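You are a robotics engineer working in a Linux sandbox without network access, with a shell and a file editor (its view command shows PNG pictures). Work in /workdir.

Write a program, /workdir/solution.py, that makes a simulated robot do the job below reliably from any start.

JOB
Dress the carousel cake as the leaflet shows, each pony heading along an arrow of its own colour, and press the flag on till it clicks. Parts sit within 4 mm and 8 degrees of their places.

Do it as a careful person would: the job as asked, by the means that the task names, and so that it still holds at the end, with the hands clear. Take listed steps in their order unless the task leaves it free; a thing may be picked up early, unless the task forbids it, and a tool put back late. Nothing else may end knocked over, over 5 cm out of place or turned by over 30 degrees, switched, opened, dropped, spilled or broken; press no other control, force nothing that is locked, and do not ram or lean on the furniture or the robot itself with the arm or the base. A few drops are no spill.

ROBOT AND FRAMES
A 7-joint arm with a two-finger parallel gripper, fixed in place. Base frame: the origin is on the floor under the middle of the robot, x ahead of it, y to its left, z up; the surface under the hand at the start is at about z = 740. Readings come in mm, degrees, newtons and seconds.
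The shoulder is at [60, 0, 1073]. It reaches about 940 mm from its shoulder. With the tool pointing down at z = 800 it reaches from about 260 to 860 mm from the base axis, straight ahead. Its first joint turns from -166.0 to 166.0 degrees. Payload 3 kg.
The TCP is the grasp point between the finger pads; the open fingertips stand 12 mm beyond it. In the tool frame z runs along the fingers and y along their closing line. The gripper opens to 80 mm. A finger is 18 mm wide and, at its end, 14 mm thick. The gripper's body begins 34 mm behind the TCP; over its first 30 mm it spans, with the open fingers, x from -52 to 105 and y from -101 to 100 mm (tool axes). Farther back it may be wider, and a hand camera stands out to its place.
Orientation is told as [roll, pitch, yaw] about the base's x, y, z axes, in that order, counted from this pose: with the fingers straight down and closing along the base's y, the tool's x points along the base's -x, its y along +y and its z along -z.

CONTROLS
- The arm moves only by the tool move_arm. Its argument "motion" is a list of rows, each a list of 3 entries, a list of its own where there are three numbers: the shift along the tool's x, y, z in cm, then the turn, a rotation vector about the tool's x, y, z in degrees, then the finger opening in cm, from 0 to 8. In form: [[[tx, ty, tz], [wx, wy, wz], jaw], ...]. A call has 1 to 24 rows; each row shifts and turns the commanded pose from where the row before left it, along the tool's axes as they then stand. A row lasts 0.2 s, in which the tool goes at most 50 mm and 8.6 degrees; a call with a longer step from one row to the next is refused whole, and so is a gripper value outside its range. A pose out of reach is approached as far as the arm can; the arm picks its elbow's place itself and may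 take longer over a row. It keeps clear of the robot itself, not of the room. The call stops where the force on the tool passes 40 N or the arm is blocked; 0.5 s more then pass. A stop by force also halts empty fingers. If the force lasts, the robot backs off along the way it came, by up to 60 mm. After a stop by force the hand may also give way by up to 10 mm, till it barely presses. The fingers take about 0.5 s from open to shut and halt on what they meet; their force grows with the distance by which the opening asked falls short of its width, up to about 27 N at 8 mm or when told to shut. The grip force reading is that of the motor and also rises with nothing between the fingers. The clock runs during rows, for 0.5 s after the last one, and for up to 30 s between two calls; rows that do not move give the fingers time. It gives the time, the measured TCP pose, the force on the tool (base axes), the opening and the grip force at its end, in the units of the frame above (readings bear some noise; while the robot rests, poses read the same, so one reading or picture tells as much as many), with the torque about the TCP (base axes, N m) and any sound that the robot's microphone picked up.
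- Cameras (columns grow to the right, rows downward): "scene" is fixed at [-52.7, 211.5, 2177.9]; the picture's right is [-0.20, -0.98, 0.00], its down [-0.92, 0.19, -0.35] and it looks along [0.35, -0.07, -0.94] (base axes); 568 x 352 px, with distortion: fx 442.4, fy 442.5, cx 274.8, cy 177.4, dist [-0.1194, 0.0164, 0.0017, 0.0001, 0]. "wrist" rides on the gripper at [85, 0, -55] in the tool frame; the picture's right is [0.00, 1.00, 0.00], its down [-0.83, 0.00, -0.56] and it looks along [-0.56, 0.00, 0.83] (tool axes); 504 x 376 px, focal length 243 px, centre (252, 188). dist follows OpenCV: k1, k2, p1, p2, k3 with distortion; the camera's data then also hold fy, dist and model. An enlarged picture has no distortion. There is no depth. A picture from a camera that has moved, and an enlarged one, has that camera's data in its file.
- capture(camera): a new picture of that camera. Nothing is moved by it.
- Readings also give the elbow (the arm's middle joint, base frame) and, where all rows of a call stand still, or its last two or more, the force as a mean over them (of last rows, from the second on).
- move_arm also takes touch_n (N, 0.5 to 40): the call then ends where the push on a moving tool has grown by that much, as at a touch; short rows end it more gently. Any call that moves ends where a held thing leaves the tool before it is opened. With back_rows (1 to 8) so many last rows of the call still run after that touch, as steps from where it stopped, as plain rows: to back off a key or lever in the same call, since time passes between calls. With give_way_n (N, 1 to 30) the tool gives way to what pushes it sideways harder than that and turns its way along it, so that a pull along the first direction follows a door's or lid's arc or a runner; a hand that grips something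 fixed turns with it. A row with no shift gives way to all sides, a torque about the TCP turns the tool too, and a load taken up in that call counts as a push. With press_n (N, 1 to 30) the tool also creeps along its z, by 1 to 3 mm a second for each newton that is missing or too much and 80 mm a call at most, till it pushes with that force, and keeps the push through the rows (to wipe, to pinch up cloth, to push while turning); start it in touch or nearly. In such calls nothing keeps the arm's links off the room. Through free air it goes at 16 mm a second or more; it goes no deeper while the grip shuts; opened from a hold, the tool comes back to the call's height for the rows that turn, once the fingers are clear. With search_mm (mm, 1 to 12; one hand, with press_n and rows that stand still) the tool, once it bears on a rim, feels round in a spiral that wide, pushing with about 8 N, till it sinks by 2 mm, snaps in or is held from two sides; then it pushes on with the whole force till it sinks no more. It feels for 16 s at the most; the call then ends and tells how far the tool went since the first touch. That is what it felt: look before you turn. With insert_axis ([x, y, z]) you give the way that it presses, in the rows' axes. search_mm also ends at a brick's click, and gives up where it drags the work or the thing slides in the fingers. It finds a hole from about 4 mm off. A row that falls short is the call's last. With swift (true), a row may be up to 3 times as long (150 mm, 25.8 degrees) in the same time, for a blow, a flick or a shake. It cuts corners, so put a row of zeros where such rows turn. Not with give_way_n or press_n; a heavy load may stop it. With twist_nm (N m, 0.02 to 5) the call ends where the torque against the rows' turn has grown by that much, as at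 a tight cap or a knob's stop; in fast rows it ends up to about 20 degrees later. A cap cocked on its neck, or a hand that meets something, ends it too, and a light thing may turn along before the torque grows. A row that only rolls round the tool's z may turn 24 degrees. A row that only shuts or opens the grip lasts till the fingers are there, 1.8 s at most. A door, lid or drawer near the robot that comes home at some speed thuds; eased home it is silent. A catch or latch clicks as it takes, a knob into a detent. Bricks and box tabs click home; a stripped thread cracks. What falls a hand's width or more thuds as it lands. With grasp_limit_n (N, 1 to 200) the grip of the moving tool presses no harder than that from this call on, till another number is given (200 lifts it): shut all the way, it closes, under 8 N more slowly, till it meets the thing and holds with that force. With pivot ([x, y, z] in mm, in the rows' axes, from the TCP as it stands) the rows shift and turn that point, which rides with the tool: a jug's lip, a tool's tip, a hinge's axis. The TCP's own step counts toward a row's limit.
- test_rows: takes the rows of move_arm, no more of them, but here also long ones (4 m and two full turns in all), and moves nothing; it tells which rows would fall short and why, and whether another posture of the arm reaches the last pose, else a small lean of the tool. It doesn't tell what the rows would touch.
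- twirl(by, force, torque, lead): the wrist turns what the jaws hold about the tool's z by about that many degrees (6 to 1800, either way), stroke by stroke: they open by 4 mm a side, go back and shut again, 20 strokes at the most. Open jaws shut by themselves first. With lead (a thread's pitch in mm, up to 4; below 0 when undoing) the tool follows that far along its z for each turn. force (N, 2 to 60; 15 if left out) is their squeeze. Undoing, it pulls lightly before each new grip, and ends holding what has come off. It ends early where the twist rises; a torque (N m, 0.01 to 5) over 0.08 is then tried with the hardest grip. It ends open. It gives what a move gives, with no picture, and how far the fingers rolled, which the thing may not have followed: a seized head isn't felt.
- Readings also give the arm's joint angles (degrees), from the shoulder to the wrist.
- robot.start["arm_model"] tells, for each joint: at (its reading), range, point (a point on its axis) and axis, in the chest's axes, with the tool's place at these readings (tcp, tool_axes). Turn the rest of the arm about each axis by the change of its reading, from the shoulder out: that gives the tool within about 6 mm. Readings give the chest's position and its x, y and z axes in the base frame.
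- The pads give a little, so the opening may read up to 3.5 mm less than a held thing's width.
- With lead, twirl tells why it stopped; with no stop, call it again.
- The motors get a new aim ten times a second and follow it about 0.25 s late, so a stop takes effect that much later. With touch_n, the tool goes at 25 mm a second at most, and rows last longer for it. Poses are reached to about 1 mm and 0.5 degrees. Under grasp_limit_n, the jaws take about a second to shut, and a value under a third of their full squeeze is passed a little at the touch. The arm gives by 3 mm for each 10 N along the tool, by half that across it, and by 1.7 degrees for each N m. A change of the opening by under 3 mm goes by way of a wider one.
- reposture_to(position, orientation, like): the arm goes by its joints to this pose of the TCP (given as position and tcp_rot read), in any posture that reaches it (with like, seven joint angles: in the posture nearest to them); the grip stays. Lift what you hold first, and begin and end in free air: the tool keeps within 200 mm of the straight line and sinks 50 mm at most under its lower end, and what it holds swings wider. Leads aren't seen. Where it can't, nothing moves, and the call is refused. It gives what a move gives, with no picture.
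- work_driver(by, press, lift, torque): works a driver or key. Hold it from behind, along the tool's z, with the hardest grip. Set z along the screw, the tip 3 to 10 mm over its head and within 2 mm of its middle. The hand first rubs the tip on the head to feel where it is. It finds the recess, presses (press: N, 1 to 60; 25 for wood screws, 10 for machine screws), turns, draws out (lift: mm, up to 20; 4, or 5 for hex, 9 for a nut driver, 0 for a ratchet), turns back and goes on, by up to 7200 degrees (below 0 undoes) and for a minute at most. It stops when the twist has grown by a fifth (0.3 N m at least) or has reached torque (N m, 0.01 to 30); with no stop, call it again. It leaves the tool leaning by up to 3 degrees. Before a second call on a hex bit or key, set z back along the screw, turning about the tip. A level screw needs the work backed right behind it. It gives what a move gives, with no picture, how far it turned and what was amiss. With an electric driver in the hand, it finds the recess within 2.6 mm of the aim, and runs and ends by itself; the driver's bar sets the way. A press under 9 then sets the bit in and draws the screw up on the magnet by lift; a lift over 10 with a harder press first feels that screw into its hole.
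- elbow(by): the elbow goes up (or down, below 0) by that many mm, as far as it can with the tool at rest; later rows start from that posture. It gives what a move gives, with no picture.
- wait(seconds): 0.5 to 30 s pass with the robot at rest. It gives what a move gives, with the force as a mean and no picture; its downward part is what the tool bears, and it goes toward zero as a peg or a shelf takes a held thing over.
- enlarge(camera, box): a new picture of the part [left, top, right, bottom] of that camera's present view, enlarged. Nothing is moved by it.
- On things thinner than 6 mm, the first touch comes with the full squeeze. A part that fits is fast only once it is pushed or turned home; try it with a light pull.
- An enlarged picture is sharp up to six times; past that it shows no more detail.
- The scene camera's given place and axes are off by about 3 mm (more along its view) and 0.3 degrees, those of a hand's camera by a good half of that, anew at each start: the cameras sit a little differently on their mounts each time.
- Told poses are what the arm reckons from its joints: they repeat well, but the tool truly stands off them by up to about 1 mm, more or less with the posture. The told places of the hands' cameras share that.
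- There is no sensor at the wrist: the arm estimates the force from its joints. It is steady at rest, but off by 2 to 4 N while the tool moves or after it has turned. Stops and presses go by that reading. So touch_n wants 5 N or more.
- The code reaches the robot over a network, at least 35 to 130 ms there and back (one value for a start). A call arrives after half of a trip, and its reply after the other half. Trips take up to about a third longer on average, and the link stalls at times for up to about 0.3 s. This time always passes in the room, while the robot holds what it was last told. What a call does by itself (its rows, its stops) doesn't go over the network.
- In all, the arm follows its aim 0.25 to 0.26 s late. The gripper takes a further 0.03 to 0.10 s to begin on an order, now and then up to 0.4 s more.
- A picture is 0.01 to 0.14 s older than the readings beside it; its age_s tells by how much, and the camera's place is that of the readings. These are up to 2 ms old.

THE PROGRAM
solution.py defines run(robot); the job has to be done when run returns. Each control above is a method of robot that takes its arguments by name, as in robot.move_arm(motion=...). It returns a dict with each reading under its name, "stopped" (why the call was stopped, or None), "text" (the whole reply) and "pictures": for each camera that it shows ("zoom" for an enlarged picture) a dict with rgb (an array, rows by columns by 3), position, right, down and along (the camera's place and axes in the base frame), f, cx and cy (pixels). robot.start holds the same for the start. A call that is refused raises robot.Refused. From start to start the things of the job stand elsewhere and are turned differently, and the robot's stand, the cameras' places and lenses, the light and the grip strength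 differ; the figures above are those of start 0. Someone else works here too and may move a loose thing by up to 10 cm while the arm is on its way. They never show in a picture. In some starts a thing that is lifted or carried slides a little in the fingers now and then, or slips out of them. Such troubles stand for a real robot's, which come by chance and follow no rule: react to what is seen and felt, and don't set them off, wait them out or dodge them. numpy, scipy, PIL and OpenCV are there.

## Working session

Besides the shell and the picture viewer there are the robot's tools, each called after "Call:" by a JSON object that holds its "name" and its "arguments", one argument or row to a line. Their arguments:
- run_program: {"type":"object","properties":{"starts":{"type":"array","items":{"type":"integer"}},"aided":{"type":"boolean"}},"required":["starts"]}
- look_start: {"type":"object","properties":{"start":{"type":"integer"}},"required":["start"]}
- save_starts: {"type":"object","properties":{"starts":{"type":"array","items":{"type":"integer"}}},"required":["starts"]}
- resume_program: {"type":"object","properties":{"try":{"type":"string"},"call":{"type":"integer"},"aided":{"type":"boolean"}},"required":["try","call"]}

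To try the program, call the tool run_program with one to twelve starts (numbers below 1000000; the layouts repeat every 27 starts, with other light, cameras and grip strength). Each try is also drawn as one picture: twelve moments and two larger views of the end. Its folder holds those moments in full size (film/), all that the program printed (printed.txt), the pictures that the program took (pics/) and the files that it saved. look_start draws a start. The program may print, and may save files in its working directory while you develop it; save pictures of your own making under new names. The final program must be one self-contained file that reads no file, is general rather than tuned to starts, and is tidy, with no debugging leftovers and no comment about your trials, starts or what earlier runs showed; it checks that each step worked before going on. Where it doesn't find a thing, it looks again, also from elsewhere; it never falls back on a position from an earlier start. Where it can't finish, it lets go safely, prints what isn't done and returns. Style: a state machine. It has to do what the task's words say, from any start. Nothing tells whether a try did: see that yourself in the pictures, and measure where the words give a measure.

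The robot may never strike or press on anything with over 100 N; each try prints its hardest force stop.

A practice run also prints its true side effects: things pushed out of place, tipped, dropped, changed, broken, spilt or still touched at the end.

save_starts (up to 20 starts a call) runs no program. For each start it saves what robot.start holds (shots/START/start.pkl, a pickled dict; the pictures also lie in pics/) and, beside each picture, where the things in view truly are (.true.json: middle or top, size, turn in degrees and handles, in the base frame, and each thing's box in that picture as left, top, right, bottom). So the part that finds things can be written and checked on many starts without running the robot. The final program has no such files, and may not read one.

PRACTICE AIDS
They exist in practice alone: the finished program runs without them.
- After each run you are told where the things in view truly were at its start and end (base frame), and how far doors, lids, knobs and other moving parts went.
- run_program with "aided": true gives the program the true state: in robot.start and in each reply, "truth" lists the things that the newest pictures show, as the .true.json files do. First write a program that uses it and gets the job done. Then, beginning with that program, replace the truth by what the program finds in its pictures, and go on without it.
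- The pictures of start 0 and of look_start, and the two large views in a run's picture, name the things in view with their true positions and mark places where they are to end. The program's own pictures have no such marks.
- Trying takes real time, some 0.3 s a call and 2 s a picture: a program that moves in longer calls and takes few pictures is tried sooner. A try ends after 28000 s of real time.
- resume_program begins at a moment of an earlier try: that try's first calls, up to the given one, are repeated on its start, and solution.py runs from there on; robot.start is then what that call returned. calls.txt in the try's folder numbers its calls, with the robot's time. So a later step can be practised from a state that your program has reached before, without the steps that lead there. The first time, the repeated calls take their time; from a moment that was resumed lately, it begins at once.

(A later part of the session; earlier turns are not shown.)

```bash
cd /workdir; cat src/d2_models.py src/d3_fitting.py src/d5_finding.py
```

```text
# ----------------------------------------------------------------------------------------------
# What the things look like: the edges that each shows to an eye, in the thing's own frame
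# ----------------------------------------------------------------------------------------------
def ring(radius, height, spacing=1.5):
    """Points on a level circle, with its direction at each."""
    points = circle(radius, height, int(6.3 * radius / spacing))
    return points, unit(np.cross(UP, points))


def joined(edges):
    return tuple(np.vstack(column) for column in zip(*edges))


class Marks:
    """Edges that lie on a surface."""

    def __init__(self, *edges):
        self.lines = joined(edges)

    def edges(self, eye):
        return self.lines

    def holds(self, points):
        return np.zeros(points.shape[:-1], bool)


class Turned:
    """A solid turned about z; the profile lists (radius, height) from the bottom up."""

    def __init__(self, profile, spacing=1.5):
        self.profile = np.array(profile, float)
        samples, directions = along_outline(self.profile, spacing, closed=False)
        steep = directions[:, 1] > 0.05
        self.samples, self.normals = samples[steep], directions[steep, ::-1] * [1, -1]

    def edges(self, eye):
        (radius, height), (outward, upward) = self.samples.T, self.normals.T
        cosine = (radius - upward / outward * (eye[2] - height)) / max(np.hypot(*eye[:2]), 1e-6)
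        edges = []
        for side in (-1, 1):
            level = heading(bearing(eye) + side * np.degrees(np.arccos(np.clip(cosine, -1, 1))))
            points = level * radius[:, None] + np.outer(height, UP)
            directions = unit(np.cross(level * outward[:, None] + np.outer(upward, UP), eye - points))
            edges.append((points[np.abs(cosine) < 1], directions[np.abs(cosine) < 1]))
        return joined(edges)

    def holds(self, points):
        radius = np.interp(points[..., 2], self.profile[:, 1], self.profile[:, 0], left=0, right=0)
        return np.hypot(points[..., 0], points[..., 1]) < radius - 0.3


class Ball:
    """A ball on the z axis, cut off above and below at a distance from its middle."""

    def __init__(self, radius, height, cut=np.inf):
        self.radius, self.middle, self.cut = radius, UP * height, cut

    def edges(self, eye):
        sight = eye - self.middle
        sine = self.radius / np.linalg.norm(sight)
        across = unit(np.cross(sight, [0.01, 1, 0]))
        axes = np.array([across, np.cross(unit(sight), across), unit(sight)])
        points, directions = ring(self.radius * np.sqrt(1 - sine ** 2), self.radius * sine, 1.0)
        points, directions = points @ axes, directions @ axes
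        whole = np.abs(points[:, 2]) < self.cut
        return points[whole] + self.middle, directions[whole]

    def holds(self, points):
        offsets = points - self.middle
        return (np.linalg.norm(offsets, axis=-1) < self.radius - 0.3) & (np.abs(offsets[..., 2]) < self.cut - 0.1)


class Plate:
    """An outline in the x-z plane, given a thickness along y."""

    def __init__(self, outline, thickness, spacing=1.5):
        self.outline, self.half = np.array(outline, float), thickness / 2
        points, directions = along_outline(self.outline, spacing)
        self.faces = [(in_xz(points, y), in_xz(directions)) for y in (-self.half, self.half)]
        self.across = np.linspace(0.35 - self.half, self.half - 0.35, int(thickness / 0.55))
        self.sides = np.diff(self.outline @ [1, 1j], append=self.outline[0] @ [1, 1j])
        self.origin = self.outline.min(0) - 1
        mask = np.zeros(((self.outline.max(0) + 1 - self.origin) * 8).astype(int)[::-1], np.uint8)
        cv2.fillPoly(mask, [((self.outline - self.origin) * 8).astype(np.int32)], 1)
        self.mask = ndimage.binary_erosion(mask, iterations=2).T

    def edges(self, eye):
        facing = (((eye[::2] - self.outline) @ [1, 1j]) / self.sides).imag > 0
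        sharp = np.abs(np.angle(self.sides / np.roll(self.sides, 1), deg=True)) > 25
        corners = self.outline[sharp | (facing != np.roll(facing, 1))]
        return joined(self.faces + [(in_xz(corners, y), np.tile([0, 1.0, 0], (len(corners), 1))) for y in self.across])

    def holds(self, points):
        cells = np.clip((points[..., ::2] - self.origin) * 8, 0, np.array(self.mask.shape) - 1).astype(int)
        return self.mask[cells[..., 0], cells[..., 1]] & (np.abs(points[..., 1]) < self.half - 0.1)


def visible_edges(pieces, eye):
    """The edges of the pieces that none of them hides from the eye."""
    points, directions = joined([piece.edges(eye) for piece in pieces])
    ray = points[:, None] + unit(eye - points)[:, None] * (0.5 * np.arange(28) ** 1.6)[:, None]
    hidden = np.any([piece.holds(ray).any(1) for piece in pieces], 0)
    return points[~hidden], directions[~hidden]


ARROW = np.array([(-20, -8.5), (13.9, -8.5), (13.9, -13), (27.5, 0), (13.9, 13), (13.9, 8.5), (-20, 8.5)])
SLOT = np.array([(-13.5, -4.5), (13.5, -4.5), (13.5, 4.5), (-13.5, 4.5)])


def on_icing(outline, index):
    """An outline given along an arrow, in the cake's frame."""
    arrow = upright(heading(60.0 * index) * RING_RADIUS + UP * CAKE_HEIGHT, 60 * index + 90)
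    return transform(arrow, np.pad(outline, ((0, 0), (0, 1))))


def icing_marks():
    edges = [ring(12.1, CAKE_HEIGHT, 2.5)]
    for index in range(6):
        points, directions = ring(9.2, CAKE_HEIGHT, 2.5)
        edges += [(points + heading(60.0 * index + 30) * RING_RADIUS, directions),
                  along_outline(on_icing(ARROW, index), 2.5)]
    return Marks(*edges)


def spiral(start):
    """One edge of a red stripe on a candy stick."""
    heights = np.arange(4.0, 132, 1.5)
    outward = heading((heights - start) * 360 / STRIPE_LEAD)
    return outward * 4.92 + np.outer(heights, UP), unit(np.cross(UP, outward) * 31 / STRIPE_LEAD + UP)


def on_roof(angles, radii):
    """Points on the canopy's cone."""
    return heading(angles) * radii[..., None] + UP * (49.8 - (radii[..., None] - 12.9) * 0.455)


STRIPE_LEAD = 41.5
PONY_ICING = [
    (-15.8, 19), (-10.9, 19), (-10, 29.5), (-2, 27.7), (6.8, 28.5), (8, 19), (12.9, 19), (12, 29.9), (15.2, 35.2),
    (16.3, 43.8), (21.9, 40.9), (24, 42.4), (24, 45.3), (17.1, 54.2), (16.5, 58), (14.3, 55.6), (9.5, 54.7), (5.8, 49.4),
    (3, 40.9), (-6.2, 40.75), (-13, 42.55), (-17, 41.1), (-21.1, 43.1), (-24.1, 39.2), (-24.1, 29.9), (-22.5, 30.3),
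    (-21.2, 38), (-16.9, 34.3), (-15.1, 28)]
SADDLE = [(-11.5, 40.2), (-10.5, 36.6), (-7.7, 33.8), (-4, 32.9), (-0.3, 33.8), (2.5, 36.6), (3.5, 40.2)]
MANE = [(2.9, 42), (3.9, 40.4), (5.7, 41), (8.5, 48), (12.4, 52.8), (11.9, 54.6), (9.9, 54.7), (5.5, 49.4)]
LOOKS = {
    'board': [Marks(along_outline(CORNERS[[0, 2, 6, 4]] * (*BOARD_HALF, 0), 12))],
    'cake': [icing_marks()],
    'pole': [Turned([(6.5, 0), (7.9, 1.5), (7.9, 161.8), (3.95, 161.81), (3.95, 218.8), (2.5, 221.8)], 2.5),
             Marks(ring(7.9, 1.5, 0.5), ring(7.9, 161.8, 0.7), ring(3.95, 161.8, 0.7), ring(2.5, 221.8, 0.5))],
    'tip': [Turned([(3.95, -11), (3.95, -3), (2.5, 0)], 0.3), Marks(ring(2.5, 0, 0.4))],
    'stick': [Turned([(3.4, 0), (4.92, 1.5), (4.92, 132.3), (3.5, 135.3)], 2.5),
              Marks(ring(4.92, 1.5, 0.4), ring(3.5, 135.3, 0.3),
                    *[spiral(start + turn * STRIPE_LEAD) for start in (15.1, 22.5) for turn in (0, 0.5)])],
    'pony': [Plate(PONY_OUTLINE, 6.44, 2.5), Plate(PONY_ICING, 7.9, 2.5), Plate(SADDLE, 8.8), Plate(MANE, 8.8)],
    'canopy': [Turned([(90.85, 14.3), (12.9, 49.8), (12.9, 71.7)]),
               Marks(ring(90.85, 14.3, 5), ring(12.9, 49.8), ring(12.9, 71.7), ring(5.1, 71.7, 1),
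                     *[along_outline(on_roof(np.full(2, angle), np.array([16, 90])), 5, closed=False)
                       for angle in np.arange(0.0, 360, 30)])],
    'bead': [Ball(12.45, 9.85, 10), Marks(ring(5.1, 19.85, 0.7))],
    'flag': [Turned([(7.9, 0), (7.9, 21), (1.95, 24.5), (1.95, 62)]), Ball(3.4, 64.3),
             Marks(ring(7.9, 0, 1), ring(7.9, 21, 1)), Plate([(2, 37.2), (37.9, 48.5), (2, 60.2)], 1.3)],
}


# ----------------------------------------------------------------------------------------------
# Laying a thing's edges onto the edges in pictures
# ----------------------------------------------------------------------------------------------
NOTHING = np.zeros((0, 4))


def hidden_by(blockers, eye, points):
    """Which points lie behind one of the balls."""
    rays, offsets = unit(points - eye), blockers[:, :3] - eye
    along = rays @ offsets.T
    passing = (offsets ** 2).sum(1) - along ** 2 < blockers[:, 3] ** 2
    return (passing & (along > 0) & (along + blockers[:, 3] < np.linalg.norm(points - eye, axis=1)[:, None])).any(1)


class Outline:
    """The edges that a thing in some frame shows in a picture, and the picture's edges beside them."""

    def __init__(self, picture, kind, frame, blockers=NOTHING):
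        self.picture = picture
        points, directions = visible_edges(LOOKS[kind], transform(inverse(frame), picture.eye[None])[0])
        world = transform(frame, points)
        pixels = picture.project(world)
        along = picture.project(transform(frame, points + 0.1 * directions)) - pixels
        length = np.linalg.norm(along, axis=1) / (0.1 * picture.scale_at(world))
        good = picture.shows(pixels) & (length > 0.25) & ~hidden_by(blockers, picture.eye, world)
        self.points, self.directions, self.pixels = points[good], directions[good], pixels[good]
        self.normals = unit(along[good])[:, ::-1] * [1, -1]
        self.share = good.sum() / max(1, (length > 0.25).sum())
        self.scale = picture.scale_at(world).mean() if len(world) else 1.0
        self.found = self.strength = None

    def search(self, reach):
        """Finds the best edge within so many pixels on the normal through each point."""
        steps = np.arange(-np.ceil(reach) - 1.5, np.ceil(reach) + 1.6, 0.5)
        line = self.pixels[:, None] + self.normals[:, None] * steps[:, None]
        beside = self.normals[:, None, ::-1] * [1.2, -1.2]
        strips = np.array([sample(self.picture.opponent, line + side * beside) for side in range(-2, 3)])
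        colours = strips.mean(0)
        slope = np.linalg.norm(colours[:, 2:] - colours[:, :-2], axis=2)
        peaks = (slope[:, 1:-1] >= slope[:, 2:]) & (slope[:, 1:-1] > slope[:, :-2])
        askew = np.linalg.norm(strips[3:].mean(0) - strips[:2].mean(0), axis=2)[:, 2:-2] / 3.6
        floor = 0.02 * (colours[:, 2:-2, 0] + 20)
        strength = peaks * slope[:, 1:-1] ** 2 / (slope[:, 1:-1] ** 2 + 4 * askew ** 2 + floor ** 2)
        worth = strength * slope[:, 1:-1] ** 0.25 * np.exp(-0.8 * (steps[2:-2] / reach) ** 2)
        best, rows = worth.argmax(1), np.arange(len(line))
        before, peak, after = (slope[rows, best + shift] for shift in range(3))
        offset = steps[best + 2] + 0.25 * np.clip((after - before) / np.maximum(2 * peak - before - after, 1e-6), -1, 1)
        self.strength = strength[rows, best]
        self.found = self.pixels + self.normals * offset[:, None]
        return self

    def misses(self, frame, camera=None):
        """How many pixels each edge of the thing lies from the edge found for it."""
        return ((self.picture.project(transform(frame, self.points), camera) - self.found) * self.normals).sum(1)

    def agreement(self, frames, slack):
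        """How well the picture's edges run along these ones in each of many frames, give or take slack mm."""
        grain = self.picture.grain(slack * self.scale)
        chosen = np.arange(len(self.points)) * 0.618 % 1 * len(self.points) < 120
        pixels = self.picture.project(transform(frames, self.points[chosen]))
        along = self.picture.project(transform(frames, (self.points + 0.1 * self.directions)[chosen])) - pixels
        expected = -np.exp(2j * np.arctan2(along[..., 1], along[..., 0]))
        return ((self.picture.look_up(grain, pixels) * expected.conj()).real * self.picture.shows(pixels)).mean(1)


def settle(misses, weights, values, spreads, tolerance):
    """Values near zero, in units of their spreads, that make most of the misses small."""
    now = misses(values)
    slopes = np.column_stack([(misses(values + step) - now) / 0.01 if step.any() else 0 * now
                              for step in np.diag(spreads) * 0.01])
    change = np.zeros(len(values))
    for _ in range(8):
        trust = weights / (1 + ((now + slopes @ change) / tolerance) ** 2) ** 1.5 / tolerance ** 2
        normal = slopes.T @ (slopes * trust[:, None]) + np.eye(len(values))
        change = -np.linalg.solve(normal, slopes.T @ (trust * now) + values / np.maximum(spreads, 1e-9))
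    return values + change * spreads


def displacement(values):
    """The pose for three shifts and a rotation vector."""
    return pose(values[:3], rotation(values[3:]))


class Sighting:
    """A frame for a thing, with the share of its edges that the pictures bear out."""

    def __init__(self, frame, support):
        self.frame, self.support = frame, support


def fitted(pictures, kind, frame, spreads, pivot=None, blockers=NOTHING, reaches=(2.5, 1.5, 0.9, 0.6)):
    """Lays a thing's edges onto the pictures; it may shift and turn along the pivot's axes by about the spreads."""
    pivot = pose(place_of(frame)) if pivot is None else pivot
    values, spreads, rest = np.zeros(6), np.array(spreads, float), inverse(pivot) @ frame

    def moved(by):
        return pivot @ displacement(by) @ rest

    def outlines(reach):
        drawn = [Outline(picture, kind, moved(values), blockers) for picture in pictures]
        return [outline.search(max(1.5, reach * outline.scale)) for outline in drawn if outline.share > 0.2]

    for reach in reaches:
        seen = outlines(reach)
        if not seen:
            return Sighting(frame, 0.0)
        tolerance = np.concatenate([np.full(len(o.points), max(0.6, 0.25 * reach * o.scale)) for o in seen])
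        values = settle(lambda by: np.concatenate([outline.misses(moved(by)) for outline in seen]),
                        0.2 * np.concatenate([outline.strength for outline in seen]), values, spreads, tolerance)
    borne = [o.strength * np.exp(-0.5 * (o.misses(moved(values)) / (0.6 + 0.06 * o.scale)) ** 2) for o in outlines(0.4)]
    return Sighting(moved(values), np.concatenate(borne).mean() if borne else 0.0)


def displacements(*ranges):
    """The poses for all combinations of three shifts and three turns."""
    values = np.array(list(itertools.product(*[np.atleast_1d(entry) for entry in ranges])), float)
    frames = np.tile(np.eye(4), (len(values), 1, 1))
    frames[:, :3, 3], frames[:, :3, :3] = values[:, :3], rotation(values[:, 3:])
    return frames


def span(reach, step):
    return np.arange(-np.floor(reach / step), np.floor(reach / step) + 1) * step


def likeliest(pictures, kind, starts, moves, slack, count, blockers=NOTHING):
    """The few distinct frames, out of all moves from all starts, in which a thing best agrees with the pictures."""
    frames, score = np.array(starts)[:, None] @ moves, np.zeros((len(starts), len(moves)))
    for (index, start), picture in itertools.product(enumerate(starts), pictures):
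        outline = Outline(picture, kind, start, blockers)
        if outline.share > 0.2:
            score[index] += np.concatenate([outline.agreement(batch, slack) for batch in batches(frames[index], 200)])
    frames, score = frames.reshape(-1, 4, 4), score.ravel()
    marks = transform(frames, SHAPES[kind][::max(1, len(SHAPES[kind]) // 6), :3] + [3, 0, 0])
    chosen = []
    while len(chosen) < count and np.isfinite(score.max()):
        chosen.append(frames[score.argmax()])
        score[np.linalg.norm(marks - marks[score.argmax()], axis=2).max(1) < 1.5 + 2 * slack] = -np.inf
    return chosen


def best_of(sightings):
    return max(sightings, key=lambda sighting: sighting.support, default=Sighting(np.eye(4), 0.0))


# ----------------------------------------------------------------------------------------------
# Finding things anywhere on the table
# ----------------------------------------------------------------------------------------------
def on_axis(*heights):
    return np.outer(heights, UP)


ARROW_COLOURS = ('blue', 'yellow', 'pink') * 2
ARROW_TINTS = {'blue': (0, -1, 0), 'yellow': (-0.7, 0.7, 0), 'pink': (1, 0, 0)}
PONY_FLANK = np.array([(-13, 24), (-12, 31), (-14, 38), (0, 30.5), (10, 24), (10, 31), (8, 36), (12, 42), (17, 49)])
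# Paints that give a standing thing away however it is turned: (points, paint, blur in mm, share that is enough).
CUES = {
    'cake': [(np.vstack([circle(48, CAKE_HEIGHT, 12), circle(88, CAKE_HEIGHT, 12)]), 'white', 2, 0.9),
             (circle(RING_RADIUS, CAKE_HEIGHT, 25), 'dark', 2, 0.5), (on_axis(CAKE_HEIGHT), 'dark', 4, 0.3)],
    'canopy': [(np.vstack([circle(35, 40, 7), circle(82, 18, 11)]), paint, 4, 0.5) for paint in ('pink', 'blue')]
    + [(on_axis(55, 62, 70), 'yellow', 5, 0.3)],
    'pole': [(on_axis(*range(40, 161, 15)), 'yellow', 4, 0.8)],
    'stick': [(on_axis(STICK_LENGTH - 1), 'white', 2.5, 0.7), (on_axis(*range(60, 125, 8)), 'pink', 3, 0.1)],
    **{f'{colour} pony': [(on_axis(33), colour, 10, 0.3), (on_axis(28), 'dark', 10, 0.4)] for colour in ARROW_TINTS},
    'bead': [(on_axis(11), 'green', 6, 0.7)],
    'flag': [(on_axis(6, 16), 'yellow', 4, 0.5), (circle(13, 48, 8), 'pink', 5, 0.1)],
}
# The turn after which a kind looks the same again, and how far from a cue's peak it may stand.
SYMMETRY = {'cake': 60, 'canopy': 30, 'pole': 1, 'stick': 180, 'pony': 360, 'bead': 1, 'flag': 360}
CUE_ERROR = {'cake': 8, 'canopy': 10, 'pole': 6, 'stick': 5, 'pony': 18, 'bead': 7, 'flag': 8}
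LEAST_SUPPORT = {'cake': 0.45, 'canopy': 0.4, 'pole': 0.3, 'stick': 0.26, 'pony': 0.26, 'bead': 0.36, 'flag': 0.34}
LOOSE_KINDS = ('canopy', 'bead', 'flag')


def kind_of(label):
    return label.split()[-1]


def uncovered(picture, known):
    """Where a picture shows neither the hand nor one of these balls."""
    mask = picture.clear.astype(np.uint8)
    for pixel, radius in zip(picture.project(known[:, :3]), known[:, 3] * picture.scale_at(known[:, :3])):
        cv2.circle(mask, (int(pixel[0]), int(pixel[1])), int(min(radius, 200)) + 1, 0, -1)
    return mask.astype(bool)


def votes(pictures, cues, spots, known):
    """How well the paints in the pictures fit a thing standing on each of the spots."""
    total, views = np.zeros((2, len(cues), len(spots)))
    for picture in pictures:
        free = uncovered(picture, known)
        shown = np.flatnonzero(picture.shows(picture.project(spots + cues[0][0].mean(0))))
        for index, (points, name, blur, enough) in enumerate(cues if len(shown) else []):
            paint = cv2.GaussianBlur(picture.paint(name) * free, (0, 0), blur * np.median(picture.scale_at(spots[shown])))
            for rows in batches(shown, 2000):
                pixels = picture.project(spots[rows, None] + points)
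                seen = picture.look_up(free, pixels)
                share = (picture.look_up(paint, pixels) * seen).sum(1) / np.maximum(seen.sum(1), 1)
                usable = seen.mean(1) > 0.6
                total[index, rows] += usable * np.tanh(share / enough)
                views[index, rows] += usable
    return (total / (views + 0.7)).prod(0) ** (1 / len(cues))


def candidates(pictures, label, spots, known, count):
    """The likeliest spots, apart from each other and from known things, for a thing with this label."""
    score, chosen = votes(pictures, CUES[label], spots, known), []
    while len(chosen) < count and score.max() > 0.08:
        spot = spots[score.argmax()]
        near = np.linalg.norm((spots - spot)[:, :2], axis=1) < 2 * CUE_ERROR[kind_of(label)] + 4
        score[near & (np.abs(spots[:, 2] - spot[2]) < BOARD_THICKNESS / 2)] = 0
        if not (np.linalg.norm(known[:, :2] - spot[:2], axis=1) < known[:, 3] + 4)[known[:, 2] < spot[2] + 70].any():
            chosen.append(spot)
    return chosen


def best_views(pictures, kind, frame, blockers, count=3):
    """The pictures, each from another place, that show a thing largest."""
    points = placed(frame, SHAPES[kind])[::1 + len(SHAPES[kind]) // 20, :3]

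    def worth(picture):
        seen = picture.shows(picture.project(points)) & ~hidden_by(blockers, picture.eye, points)
        slant = np.hypot(*unit(picture.eye - points.mean(0))[:2])
        return (seen * picture.scale_at(points)).mean() * seen.mean() * (0.5 + slant)

    chosen = []
    for picture in sorted(pictures, key=worth, reverse=True):
        if worth(picture) > 0.15 and all(np.linalg.norm(picture.eye - other.eye) > 20 for other in chosen):
            chosen.append(picture)
    return chosen[:count]


def examine(pictures, kind, spot, blockers):
    """The best fit of a thing standing near a spot, however it is turned."""
    pictures = best_views(pictures, kind, pose(spot), blockers)
    sector, reach = min(SYMMETRY[kind], 45), CUE_ERROR[kind]
    starts = [upright(spot, yaw) for yaw in np.arange(0, SYMMETRY[kind], sector)]
    moves = displacements(span(reach, 2), span(min(reach, 10), 2), 0, 0, 0, span(sector / 2, 2 * SPIN_SEARCH[kind][1]))
    spreads = (2, 2, 3 if kind == 'cake' else 0.5, 0, 0, 3 if sector > 1 else 0)
    return best_of(fitted(pictures, kind, start, spreads, start, blockers, (3, 2, 1.2, 0.8))
                   for start in likeliest(pictures, kind, starts, moves, 1.2, 3, blockers))


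def pony_colour(pictures, frame):
    """The paint that covers most of a pony's near flank, or None if none does."""
    shares, slant = dict.fromkeys(ARROW_TINTS, 0.0), 0.0
    for picture in best_views(pictures, 'pony', frame, NOTHING):
        side = unit(transform(inverse(frame), picture.eye[None])[0] - UP * 35)[1]
        pixels = picture.project(transform(frame, in_xz(PONY_FLANK, 4 * np.sign(side))))
        slant += side ** 2
        for colour in shares:
            shares[colour] += side ** 2 * picture.look_up(picture.paint(colour), pixels).mean()
    colour = max(shares, key=shares.get)
    return colour if shares[colour] > 0.35 * slant else None


def turned_by_colours(pictures, kind, frame):
    """Turns the frame of the cake or the canopy, whose edges repeat, so that its colours match too."""
    if kind == 'cake':
        samples = np.array([(16, -7), (19, 0), (16, 7), (0, 6.5), (0, -6.5), (-17, 0)])
        points = np.vstack([on_icing(samples, index) for index in range(6)])
        tints = np.repeat([ARROW_TINTS[colour] for colour in ARROW_COLOURS], len(samples), 0)
    else:
        points = on_roof(np.arange(15.0, 360, 30), np.full(12, 60.0))
        tints = np.outer([1, -1] * 6, ARROW_TINTS['pink'])

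    def match(turned):
        total = 0.0
        for picture in pictures:
            pixels = picture.project(transform(turned, points))
            shown = picture.shows(pixels)
            if shown.any():
                seen = picture.look_up(picture.tints, pixels[shown])
                total += ((seen - seen.mean(0)) * tints[shown]).sum()
        return total

    return max((frame @ upright((0, 0, 0), SYMMETRY[kind] * turn) for turn in range(3)), key=match)


def facing_away(pictures, cake):
    """The cake's frame with its x through a blue arrow, the one that is farther from the robot."""
    cake = turned_by_colours(pictures, 'cake', cake)
    return cake if cake[:2, 0] @ cake[:2, 3] > 0 else cake @ upright((0, 0, 0), 180)


def find(pictures, label, spots, known, count=1):
    """Up to so many things with this label on the given spots; known things hide what is behind them."""
    kind, found = kind_of(label), []
    sightings = [examine(pictures, kind, spot, known) for spot in candidates(pictures, label, spots, known, count + 4)]
    for sighting in sorted(sightings, key=lambda sighting: -sighting.support):
        frame = sighting.frame
        if kind == 'canopy':
            frame = turned_by_colours(pictures, kind, frame)
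        if (sighting.support > LEAST_SUPPORT[kind] and (kind != 'pony' or label == f'{pony_colour(pictures, frame)} pony')
                and all(distance(frame, other) > 25 for other in found)):
            found.append(frame)
    return found[:count]


def table_spots(board, kind):
    """Where a kind of thing may stand: parts from the racks well on the board, loose ones on the table too."""
    spots = np.array(list(itertools.product(range(-159, 250, 3), range(-470, 460, 3), [0.0])))
    overhang = (np.abs(spots[:, :2]) - BOARD_HALF).max(1)
    spots[overhang > 5, 2] = -BOARD_THICKNESS
    return transform(board, spots[overhang < (np.inf if kind in LOOSE_KINDS else -25)])
```

```bash
cd /workdir; grep -n "INJECT\|>>>" runs/026_start134/out.txt; awk '/INJECT askew 0/{f=1} f{print; c++} c>120{exit}' runs/026_start134/out.txt | cut -c1-170
```

```text
4:>>> scenario 7
69:>>> INJECT askew 0
76:>>> The pink pony stopped 3 mm short of its seat.
105:>>> INJECT askew 1
116:>>> VERIFY, blue pony: the part stands askew in its slot
123:>>> APPROACH, blue pony: there is no room for the fingers
145:>>> The blue pony stopped 4 mm short of its seat.
157:>>> The blue pony stopped 5 mm short of its seat.
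175:>>> VERIFY, blue pony: the part stands askew in its slot
197:>>> The blue pony stopped 4 mm short of its seat.
209:>>> The blue pony stopped 6 mm short of its seat.
561:>>> The carousel is dressed and the flag has clicked.
>>> INJECT askew 0
   seat moved [ 0.4 -0.2  0. ] goal moved [-7.9 -5.   9.7] 15.0
pink pony 10:INSERT n76 t126.4
  [77] move t134.2 [486.9, 238.9, 895.2] [0.1, 12.2, 30.4] F[3.5, 1.5, 1.8] op7.6 
  [78] move t135.4 [486.6, 238.7, 885.7] [-0.1, 12.4, 30.6] F[1.1, 2.9, 2.1] op7.6 
  [79] move t137.3 [487.3, 238.9, 872.7] [0.1, 12.6, 30.8] F[2.0, 1.5, -3.4] op7.6 ['stopped in row 6: the force on the tool changed by as much as was asked; the commande
  [80] move t138.4 [486.7, 239.1, 871.2] [-0.4, 12.5, 30.6] F[6.1, 1.9, 5.9] op7.6 
>>> The pink pony stopped 3 mm short of its seat.
  [81] move t139.4 [485.4, 237.5, 916.3] [0.0, 12.3, 30.2] F[2.0, 4.0, -2.4] op7.6 
pink pony 10:AIM n81 t139.4
  [83] pic
     measure_held pony support 0.54 moved [ 0.2 -0.4 -0.2] tilt 0.1 yaw 0.1
  [84] pic
   seat moved [ 0.1 -0.1  0. ] goal moved [0.3 0.6 0.7] 0.1
pink pony 10:INSERT n84 t140.6
  [85] move t148.5 [495.3, 242.8, 885.1] [0.3, 26.9, 30.0] F[1.3, 0.3, -0.4] op7.6 
  [86] move t149.5 [494.5, 244.1, 876.4] [0.3, 27.0, 30.0] F[-1.7, -0.4, 3.0] op7.6 
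  [87] move t151.3 [494.6, 244.3, 859.5] [0.3, 27.0, 30.0] F[2.4, 0.7, -0.5] op7.6 
pink pony 10:RELEASE n87 t151.3
pink pony 10:VERIFY n89 t154.0
  [90] pic
     measure_standing pony support 0.59 moved [0.  0.4 0.2] tilt 0.0 yaw 0.0
pink pony 10:CHOOSE n91 t156.3
== blue pony 9 cost 8.7 [510. 559. 752.] -> [444. 174. 815.] tilt 27 6s
blue pony 9:APPROACH n92 t158.5
  [96] pic
     measure_standing pony support 0.64 moved [0.3 0.3 0.2] tilt 0.0 yaw -0.1
blue pony 9:GRASP n96 t163.9
blue pony 9:LIFT n99 t168.5
  [102] pic
     measure_held pony support 0.62 moved [-0.2 -0.1 -0.1] tilt 0.0 yaw 0.1
blue pony 9:CARRY n102 t171.5
blue pony 9:AIM n104 t181.6
  [106] pic
     measure_held pony support 0.62 moved [-0.9  0.5  0.2] tilt 0.0 yaw 0.1
  [107] pic
>>> INJECT askew 1
   seat moved [-0.1  0.2  0. ] goal moved [-0.1 11.3  9.3] 15.0
blue pony 9:INSERT n107 t183.0
  [108] move t191.5 [444.6, 168.7, 899.3] [0.9, 12.6, -90.5] F[-0.8, -6.1, 3.8] op7.6 
  [109] move t192.7 [444.0, 168.6, 888.7] [0.6, 12.3, -90.6] F[-1.3, -5.1, 5.8] op7.6 
  [110] move t194.4 [444.2, 168.8, 874.7] [1.0, 12.7, -90.9] F[-0.5, -5.7, 9.8] op7.6 
  [111] move t195.2 [444.3, 169.1, 873.6] [1.1, 12.7, -91.0] F[-1.6, -7.1, 10.1] op7.6 
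blue pony 9:RELEASE n111 t195.2
blue pony 9:VERIFY n113 t198.8
  [114] pic
     measure_standing pony support 0.44 moved [-0.   3.8  0.3] tilt 0.0 yaw 0.0
>>> VERIFY, blue pony: the part stands askew in its slot
blue pony 9:RECOVER n114 t198.8
blue pony 9:CHOOSE n115 t201.8
== blue pony 9 cost 12.0 [444. 175. 815.] -> [444. 174. 815.] tilt 27 1s
blue pony 9:APPROACH n116 t202.9
  [119] pic
     measure_standing pony support 0.37 moved [-0.3  4.7  0.1] tilt 0.0 yaw -0.3
>>> APPROACH, blue pony: there is no room for the fingers
blue pony 9:RECOVER n119 t205.5
blue pony 9:CHOOSE n120 t208.6
== blue pony 9 cost 27.2 [444. 175. 815.] -> [444. 174. 815.] tilt 21 1s
blue pony 9:APPROACH n121 t209.7
  [126] pic
     measure_standing pony support 0.35 moved [0.1 6.2 0.1] tilt 0.0 yaw -0.2
blue pony 9:GRASP n126 t216.7
blue pony 9:LIFT n129 t222.2
  [132] pic
     measure_held pony support 0.54 moved [-0.2  0.1 -0.2] tilt 0.2 yaw -0.0
blue pony 9:CARRY n132 t225.1
blue pony 9:AIM n133 t234.2
  [135] pic
     measure_held pony support 0.52 moved [ 0.1 -0.1 -0.8] tilt 0.1 yaw 0.1
  [136] pic
   seat moved [0.1 0.2 0. ] goal moved [ 0.   9.6 -5.1] 0.0
blue pony 9:INSERT n136 t235.5
  [137] move t246.4 [444.1, 202.9, 878.2] [0.2, 20.9, 90.0] F[0.7, 0.7, -0.6] op7.6 
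  [138] move t247.4 [444.8, 202.6, 869.1] [0.2, 20.9, 90.0] F[-1.7, 0.3, 0.2] op7.6 
  [139] move t249.4 [445.5, 201.6, 856.9] [0.2, 21.2, 89.9] F[0.5, -1.5, 0.6] op7.6 ['stopped in row 6: the force on the tool changed by as much as was asked; the command
  [140] move t250.6 [445.2, 202.6, 856.0] [-0.1, 21.3, 89.7] F[0.0, -6.2, 8.8] op7.6 
>>> The blue pony stopped 4 mm short of its seat.
  [141] move t251.6 [443.7, 203.9, 901.0] [0.0, 20.9, 89.8] F[1.3, -0.6, -1.7] op7.6 
blue pony 9:AIM n141 t251.6
  [143] pic
     measure_held pony support 0.48 moved [ 0.4  1.2 -0.1] tilt 0.4 yaw 0.3
  [144] pic
   seat moved [0.3 0.2 0. ] goal moved [-0.   8.3 -5.7] 0.0
blue pony 9:INSERT n144 t252.4
  [145] move t261.9 [444.7, 201.3, 877.6] [0.0, 20.9, 89.8] F[1.9, 0.3, 3.6] op7.6 
  [146] move t262.9 [444.3, 202.0, 868.5] [0.0, 21.0, 89.8] F[-1.1, -0.2, -1.7] op7.6 
  [147] move t265.0 [445.0, 202.3, 856.9] [-0.1, 21.1, 89.8] F[-2.1, 0.2, 0.3] op7.6 ['stopped in row 6: the force on the tool changed by as much as was asked; the comman
  [148] move t266.2 [444.7, 202.3, 856.7] [-0.3, 21.2, 89.8] F[1.9, 2.1, 8.2] op7.6 
>>> The blue pony stopped 5 mm short of its seat.
  [149] move t267.3 [442.8, 200.4, 899.4] [-0.1, 21.2, 89.8] F[2.1, 0.7, -3.1] op7.6 
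blue pony 9:AIM n149 t267.3
  [151] pic
     measure_held pony support 0.55 moved [ 0.4 -0.4  0. ] tilt 0.4 yaw 0.2
  [152] pic
   seat moved [-0.   0.1  0. ] goal moved [-0.4  9.7 -5.9] 0.0
blue pony 9:INSERT n152 t268.1
  [153] move t277.0 [444.2, 203.4, 877.7] [-0.1, 21.2, 89.8] F[-0.3, 0.0, 2.6] op7.6 
  [154] move t277.9 [444.0, 203.2, 868.5] [-0.1, 21.2, 89.7] F[-0.4, -1.0, -1.6] op7.6 
  [155] move t279.7 [444.7, 202.7, 855.6] [-0.2, 21.5, 89.7] F[-0.8, -3.6, 8.1] op7.6 
  [156] move t280.7 [444.6, 203.2, 855.2] [-0.4, 21.4, 89.6] F[1.7, -6.8, 16.0] op7.6 
blue pony 9:RELEASE n156 t280.7
blue pony 9:VERIFY n158 t284.1
  [159] pic
     measure_standing pony support 0.29 moved [ 0.6 -2.   0. ] tilt 0.0 yaw 1.8
  [161] pic
     measure_standing pony support 0.39 moved [-0.4  5.1  0.1] tilt 0.0 yaw -0.0
>>> VERIFY, blue pony: the part stands askew in its slot
blue pony 9:RECOVER n161 t287.7
blue pony 9:CHOOSE n161 t287.7
== blue pony 9 cost 27.6 [444. 174. 815.] -> [444. 174. 815.] tilt 21 2s
blue pony 9:APPROACH n162 t290.5
  [165] pic
     measure_standing pony support 0.33 moved [-0.1  4.3  0.1] tilt 0.0 yaw -0.4
blue pony 9:GRASP n165 t292.6
blue pony 9:LIFT n168 t298.2
  [171] pic
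     measure_held pony support 0.49 moved [-0.   0.7 -1. ] tilt 0.3 yaw 0.1
blue pony 9:CARRY n171 t301.1
blue pony 9:AIM n172 t308.2
  [174] pic
     measure_held pony support 0.48 moved [-0.1  0.6 -1. ] tilt 0.2 yaw 0.1
```

```bash
cd /workdir; grep -n "INJECT\|>>>" runs/026_start124/out.txt; awk '/== flag/{f=1} f{print; c++} c>130{exit}' runs/026_start124/out.txt | cut -c1-170
```

```text
4:>>> scenario 2
330:>>> INJECT canopy
342:>>> APPROACH, canopy: the part has been moved
427:>>> LIFT, flag: the part has slid too far to be carried
470:>>> The pole leans under the flag.
478:>>> The carousel is dressed and the flag has clicked.
== flag cost 8.2 [466. 212. 751.] -> [ 318.  336. 1013.] tilt 30 3s
flag:SIGHT_TIP n424 t663.1
  [429] pic
     measure_standing tip support 0.81 moved [0.5 0.2 0.2] tilt 0.0 yaw 0.0
flag:APPROACH n429 t671.8
  [433] pic
     measure_standing flag support 0.55 moved [ 0.1 -0.7 -0. ] tilt 0.0 yaw -0.1
  [435] pic
     measure_standing flag support 0.61 moved [-0.7 -0.3 -0.4] tilt 0.0 yaw 0.7
flag:GRASP n435 t677.4
flag:LIFT n438 t681.9
  [441] pic
     measure_held flag support 0.39 moved [  0.7  -6.2 -12.5] tilt 17.1 yaw 12.6
>>> LIFT, flag: the part has slid too far to be carried
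flag:RECOVER n441 t684.4
flag:PUT_BACK n441 t684.4
flag:CARRY n441 t684.4
flag:AIM n442 t692.8
  [444] pic
     measure_held flag support 0.54 moved [-0.3 -0.7  5.7] tilt 0.3 yaw 9.9
   seat moved [ 147.1 -123.8 -262.1] goal moved [-4.5 -9.1  6.3] 28.0
flag:INSERT n444 t694.2
  [445] move t703.5 [461.4, 203.8, 821.9] [-2.2, 47.0, -117.4] F[0.7, 0.6, 0.8] op3.1 
  [446] move t704.5 [461.3, 203.3, 812.5] [-2.2, 47.0, -117.4] F[-0.3, -0.5, -0.5] op3.1 
  [447] move t706.2 [461.1, 202.4, 794.6] [-2.1, 47.1, -117.4] F[-1.1, 0.2, -0.1] op3.1 
flag:RELEASE n447 t706.2
flag:VERIFY n449 t708.9
  [450] pic
     measure_standing flag support 0.70 moved [ 0.5  1.4 -0. ] tilt 0.0 yaw -2.9
flag:CHOOSE n451 t710.3
== flag cost 8.2 [465. 212. 751.] -> [ 318.  336. 1013.] tilt 30 2s
flag:SIGHT_TIP n452 t711.9
  [456] pic
     measure_standing tip support 0.81 moved [0.7 0.3 0.2] tilt 0.0 yaw 0.0
flag:APPROACH n456 t716.6
  [460] pic
     measure_standing flag support 0.52 moved [ 0.6 -0.4 -0.1] tilt 0.0 yaw -3.6
  [462] pic
     measure_standing flag support 0.65 moved [ 0.4 -0.2 -0.2] tilt 0.0 yaw -3.0
flag:GRASP n462 t722.2
flag:LIFT n465 t726.6
  [468] pic
     measure_held flag support 0.33 moved [0.1 0.6 1. ] tilt 0.4 yaw -2.0
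flag:CARRY n468 t729.1
flag:AIM n470 t740.2
  [472] pic
     measure_held flag support 0.37 moved [-1.1 -0.2  0.5] tilt 0.3 yaw 8.1
   seat moved [0.7 0.3 0. ] goal moved [ 1.9  0.  -0.2] 8.3
flag:INSERT n472 t741.0
  [473] move t753.5 [320.1, 336.0, 1077.1] [0.8, 30.1, -32.6] F[-0.7, 0.4, 1.1] op3.1 
  [474] move t754.5 [318.6, 335.6, 1067.9] [0.7, 30.0, -32.5] F[-1.2, -0.1, 0.1] op3.1 
  [475] move t756.2 [320.9, 336.3, 1053.6] [0.4, 30.3, -32.7] F[-1.0, 0.5, 7.6] op3.1 ['heard: snap']
flag:RELEASE n475 t756.2
flag:VERIFY n477 t759.4
  [478] pic
     measure_standing flag support 0.72 moved [ 0.7 -0.1  0.1] tilt 0.6 yaw 12.3
>>> The pole leans under the flag.
flag:STRAIGHTEN n478 t759.4
flag:RELEASE n482 t764.6
flag:VERIFY n484 t767.1
  [485] pic
     measure_standing flag support 0.74 moved [0.6 0.2 0.1] tilt 0.6 yaw 12.2
flag:CHOOSE n486 t768.4
:WITHDRAW n486 t768.4
>>> The carousel is dressed and the flag has clicked.
```

```bash
cd /workdir; for d in runs/025_* runs/026_*; do echo "$d: $(awk '/^== flag/{s=""} /^flag:/{tag=$1} /measure_(held|standing) flag/{ if (tag ~ /^flag/) s=s" | "substr(tag,6,4)" "$4" t"$(NF-2)" y"$NF} END{print s}' $d/out.txt)"; done
```

```text
runs/025_start34:  | APPR 0.54 t0.0 y0.1 | APPR 0.65 t0.0 y0.4 | LIFT 0.71 t0.2 y-0.4 | AIM 0.66 t0.0 y-0.3 | VERI 0.73 t0.3 y-0.5
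runs/025_start35:  | APPR 0.60 t0.0 y-0.4 | APPR 0.67 t0.0 y0.2 | LIFT 0.60 t0.1 y16.4 | AIM 0.68 t0.1 y4.0 | VERI 0.76 t0.4 y-5.8
runs/025_start36:  | APPR 0.55 t0.0 y0.5 | APPR 0.74 t0.0 y0.5 | LIFT 0.67 t0.2 y-1.9 | AIM 0.59 t0.1 y-2.0 | VERI 0.69 t0.2 y-2.3
runs/025_start38:  | APPR 0.49 t0.0 y-1.4 | APPR 0.62 t0.0 y0.1 | LIFT 0.50 t0.2 y4.0 | AIM 0.61 t0.0 y-0.5 | VERI 0.70 t0.4 y-5.7
runs/025_start39:  | APPR 0.47 t0.0 y0.5 | APPR 0.70 t0.0 y0.0 | LIFT 0.70 t0.0 y0.1 | AIM 0.63 t0.0 y0.2 | VERI 0.72 t0.1 y0.0
runs/025_start40:  | APPR 0.55 t0.0 y-4.6 | APPR 0.61 t0.0 y-5.0 | LIFT 0.68 t0.0 y0.1 | AIM 0.63 t0.1 y0.1 | VERI 0.72 t0.0 y-0.2
runs/025_start41:  | APPR 0.53 t0.0 y0.2 | APPR 0.66 t0.0 y-0.1 | LIFT 0.66 t0.0 y1.6 | AIM 0.61 t0.2 y1.8 | VERI 0.67 t0.5 y1.7
runs/025_start57:  | APPR 0.50 t0.0 y-0.0 | APPR 0.68 t0.0 y-0.0 | LIFT 0.68 t0.1 y-0.1 | AIM 0.65 t0.2 y-0.0 | VERI 0.69 t0.0 y-0.1
runs/025_start58: 
runs/025_start72:  | APPR 0.54 t0.0 y-0.2 | APPR 0.74 t0.0 y-0.1 | LIFT 0.73 t0.1 y-1.1 | AIM 0.70 t0.0 y-1.2 | VERI 0.70 t0.2 y-1.4
runs/025_start73:  | APPR 0.53 t0.0 y-0.1 | APPR 0.56 t0.0 y-0.5 | LIFT 0.56 t0.1 y-14.4 | AIM 0.58 t0.1 y-0.5 | VERI 0.64 t0.3 y-0.5
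runs/025_start79:  | APPR 0.50 t0.0 y1.0 | APPR 0.67 t0.0 y0.4 | LIFT 0.61 t0.1 y-0.1 | AIM 0.57 t0.0 y0.4 | VERI 0.71 t0.0 y0.6
runs/026_start112:  | APPR 0.55 t0.0 y-0.9 | APPR 0.58 t0.0 y-0.5 | LIFT 0.59 t0.4 y-14.4 | AIM 0.61 t0.2 y0.1 | VERI 0.66 t0.3 y0.0
runs/026_start113:  | APPR 0.52 t0.0 y0.4 | APPR 0.62 t0.0 y-0.0 | LIFT 0.70 t1.2 y15.7 | AIM 0.66 t0.0 y-0.4 | VERI 0.51 t0.6 y1.7
runs/026_start114:  | APPR 0.48 t0.0 y-3.0 | APPR 0.75 t0.0 y-0.1 | LIFT 0.67 t0.1 y-1.0 | AIM 0.64 t0.1 y-1.2 | VERI 0.71 t0.8 y-1.3
runs/026_start116:  | APPR 0.59 t0.0 y-0.1 | APPR 0.67 t0.0 y0.2 | LIFT 0.57 t0.1 y16.1 | AIM 0.65 t0.1 y-0.2 | VERI 0.75 t0.7 y-0.5
runs/026_start117:  | APPR 0.57 t0.0 y-0.3 | APPR 0.76 t0.0 y-0.4 | LIFT 0.75 t0.1 y0.1 | AIM 0.70 t0.0 y0.1 | VERI 0.77 t1.2 y0.1
runs/026_start123:  | APPR 0.60 t0.0 y0.2 | APPR 0.77 t0.0 y0.1 | LIFT 0.73 t0.0 y0.0 | AIM 0.69 t0.1 y0.0 | VERI 0.73 t0.5 y-0.0
runs/026_start124:  | APPR 0.52 t0.0 y-3.6 | APPR 0.65 t0.0 y-3.0 | LIFT 0.33 t0.4 y-2.0 | AIM 0.37 t0.3 y8.1 | VERI 0.72 t0.6 y12.3 | VERI 0.74 t0.6 y12.2
runs/026_start125:  | APPR 0.64 t0.0 y-0.2 | APPR 0.68 t0.0 y-0.5 | LIFT 0.64 t0.0 y-0.0 | AIM 0.63 t0.1 y0.0 | VERI 0.77 t0.5 y0.0
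runs/026_start130:  | APPR 0.50 t0.0 y-1.2 | APPR 0.69 t0.0 y-0.1 | LIFT 0.59 t0.2 y-0.1 | AIM 0.58 t0.1 y-0.1 | VERI 0.72 t0.1 y-0.1
runs/026_start131:  | APPR 0.55 t0.0 y0.7 | APPR 0.74 t0.0 y0.5 | LIFT 0.67 t0.2 y-1.1 | AIM 0.59 t0.1 y-1.3 | VERI 0.65 t0.1 y-1.4
runs/026_start132:  | APPR 0.52 t0.0 y-0.1 | APPR 0.77 t0.0 y0.1 | LIFT 0.73 t0.1 y-0.1 | AIM 0.64 t0.1 y-0.2 | VERI 0.72 t0.6 y-0.4
runs/026_start134:  | APPR 0.56 t0.0 y0.3 | APPR 0.66 t0.0 y0.4 | LIFT 0.60 t0.1 y12.2 | AIM 0.70 t0.0 y0.3 | VERI 0.75 t0.4 y0.0
```

```bash
cd /workdir; sed -n 195,232p runs/026_start134/out.txt | cut -c1-150; for k in pony stick pole canopy bead; do echo $k; for d in runs/025_* runs/026_*; do awk -v k=$k '/:[A-Z_]+ n[0-9]/{tag=$0; first=1} /measure_standing/{ if (tag ~ /VERIFY/ && $2==k && first) {print $4; first=0} }' $d/out.txt; done | sort -n | awk '{a[NR]=$1} END{s=""; for(i=1;i<=14;i++) s=s" "a[i]; print NR, s, "... median", a[int(NR/2)]}'; done; echo approach; for k in pony stick; do for d in runs/025_* runs/026_*; do awk -v k=$k '/:[A-Z_]+ n[0-9]/{tag=$0; first=1} /measure_standing/{ if (tag ~ /APPROACH/ && $2==k && first) {print $4; first=0} }' $d/out.txt; done | sort -n | awk '{a[NR]=$1} END{s=""; for(i=1;i<=14;i++) s=s" "a[i]; print NR, s, "... median", a[int(NR/2)]}'; done
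```

```text
  [178] move t321.0 [445.7, 203.1, 856.9] [0.0, 21.2, 89.7] F[1.0, -0.5, 2.0] op7.6 ['stopped in row 6: the force on the tool changed by as much as wa
  [179] move t322.2 [445.5, 204.3, 855.8] [-0.1, 21.5, 89.7] F[0.2, -4.4, 9.0] op7.6 
>>> The blue pony stopped 4 mm short of its seat.
  [180] move t323.2 [443.9, 205.1, 899.6] [0.0, 21.1, 89.9] F[-1.0, -0.1, -2.0] op7.6 
blue pony 9:AIM n180 t323.2
  [182] pic
     measure_held pony support 0.49 moved [ 0.  -1.1  2.5] tilt 3.4 yaw 0.1
  [183] pic
   seat moved [0.2 0.3 0. ] goal moved [ 0.1 12.3 -9.5] 0.0
blue pony 9:INSERT n183 t323.9
  [184] move t332.6 [444.2, 206.5, 874.3] [-0.1, 21.1, 89.9] F[-0.9, 0.1, -0.9] op7.6 
  [185] move t333.6 [444.2, 205.3, 864.5] [0.0, 21.1, 89.9] F[0.6, 0.8, -1.8] op7.6 
  [186] move t335.4 [445.7, 204.9, 855.6] [-0.1, 21.1, 89.9] F[0.1, -0.9, 1.8] op7.6 ['stopped in row 6: the force on the tool changed by as much as w
  [187] move t336.8 [444.9, 206.9, 853.7] [-0.2, 21.4, 89.9] F[-0.4, -0.8, 12.8] op7.6 
>>> The blue pony stopped 6 mm short of its seat.
  [188] move t337.9 [443.5, 205.6, 896.1] [0.0, 21.1, 89.9] F[0.3, 0.0, -2.1] op7.6 
blue pony 9:AIM n188 t337.9
  [190] pic
     measure_held pony support 0.47 moved [ 0.5 -2.8  5.5] tilt 6.0 yaw -0.6
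  [191] pic
   seat moved [0.1 0.4 0. ] goal moved [ -0.4  15.3 -15. ] 0.0
blue pony 9:INSERT n191 t338.7
  [192] move t346.4 [444.6, 209.1, 868.3] [0.0, 21.1, 89.9] F[-0.6, 1.2, 1.4] op7.6 
  [193] move t347.4 [444.1, 208.1, 859.6] [-0.2, 21.1, 89.9] F[2.3, -0.3, -2.9] op7.6 
  [194] move t348.8 [444.4, 207.5, 853.6] [0.0, 21.2, 89.9] F[-0.8, 0.1, 2.6] op7.6 ['stopped in row 4: the force on the tool changed by as much as wa
  [195] move t349.6 [444.1, 208.5, 859.8] [-0.2, 21.0, 89.9] F[3.1, 0.3, 0.2] op7.6 
  [196] move t350.4 [445.4, 208.7, 858.6] [0.1, 21.1, 89.9] F[-2.1, 0.2, 0.4] op7.6 
  [197] move t352.0 [446.1, 207.9, 852.9] [0.1, 21.5, 89.9] F[1.5, -0.6, -2.7] op7.6 ['stopped in row 5: the force on the tool changed by as much as w
  [198] move t352.8 [446.1, 208.7, 859.7] [0.2, 21.0, 89.8] F[-0.5, -0.9, -2.7] op7.6 
  [199] move t353.6 [445.9, 210.2, 859.5] [0.1, 21.0, 89.9] F[0.9, -1.2, 0.6] op7.6 
  [200] move t355.2 [445.8, 209.6, 852.2] [0.0, 21.2, 89.6] F[0.8, 0.1, -0.2] op7.6 ['stopped in row 5: the force on the tool changed by as much as wa
  [201] move t356.0 [445.7, 211.3, 859.6] [0.0, 21.2, 90.1] F[0.8, 1.5, -0.1] op7.6 
  [202] move t356.7 [443.1, 210.5, 859.7] [-0.1, 21.3, 90.2] F[3.2, 0.3, 3.2] op7.6 
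  [203] move t358.4 [443.9, 209.6, 852.1] [-0.1, 21.2, 90.2] F[1.1, -2.9, 1.9] op7.6 ['stopped in row 6: the force on the tool changed by as much as w
  [204] move t359.2 [442.7, 210.5, 859.0] [0.0, 21.2, 90.2] F[-0.9, -1.6, -2.8] op7.6 
  [205] move t360.0 [441.4, 208.3, 859.6] [0.1, 21.2, 90.1] F[1.2, 1.7, 0.1] op7.6 
  [206] move t361.4 [442.2, 209.1, 855.9] [0.1, 21.2, 90.2] F[0.5, 0.4, 1.7] op7.6 ['stopped in row 4: the force on the tool changed by as much as was
  [207] move t362.2 [441.7, 208.6, 859.4] [0.1, 21.2, 90.1] F[-0.3, -0.5, 0.5] op7.6 
pony
163  0.28 0.29 0.30 0.31 0.32 0.44 0.51 0.52 0.52 0.53 0.53 0.53 0.53 0.54 ... median 0.60
stick
151  0.36 0.38 0.39 0.43 0.45 0.45 0.46 0.46 0.47 0.47 0.47 0.47 0.47 0.48 ... median 0.54
pole
24  0.47 0.50 0.50 0.50 0.50 0.53 0.54 0.55 0.55 0.56 0.56 0.56 0.56 0.58 ... median 0.56
canopy
24  0.74 0.75 0.76 0.76 0.78 0.79 0.79 0.79 0.79 0.80 0.81 0.81 0.81 0.81 ... median 0.81
bead
28  0.75 0.83 0.84 0.85 0.85 0.85 0.85 0.86 0.86 0.88 0.88 0.88 0.89 0.89 ... median 0.89
approach
167  0.30 0.33 0.34 0.35 0.35 0.37 0.37 0.38 0.40 0.46 0.50 0.51 0.51 0.51 ... median 0.63
152  0.42 0.46 0.47 0.48 0.49 0.49 0.50 0.50 0.51 0.51 0.52 0.52 0.53 0.53 ... median 0.60
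```

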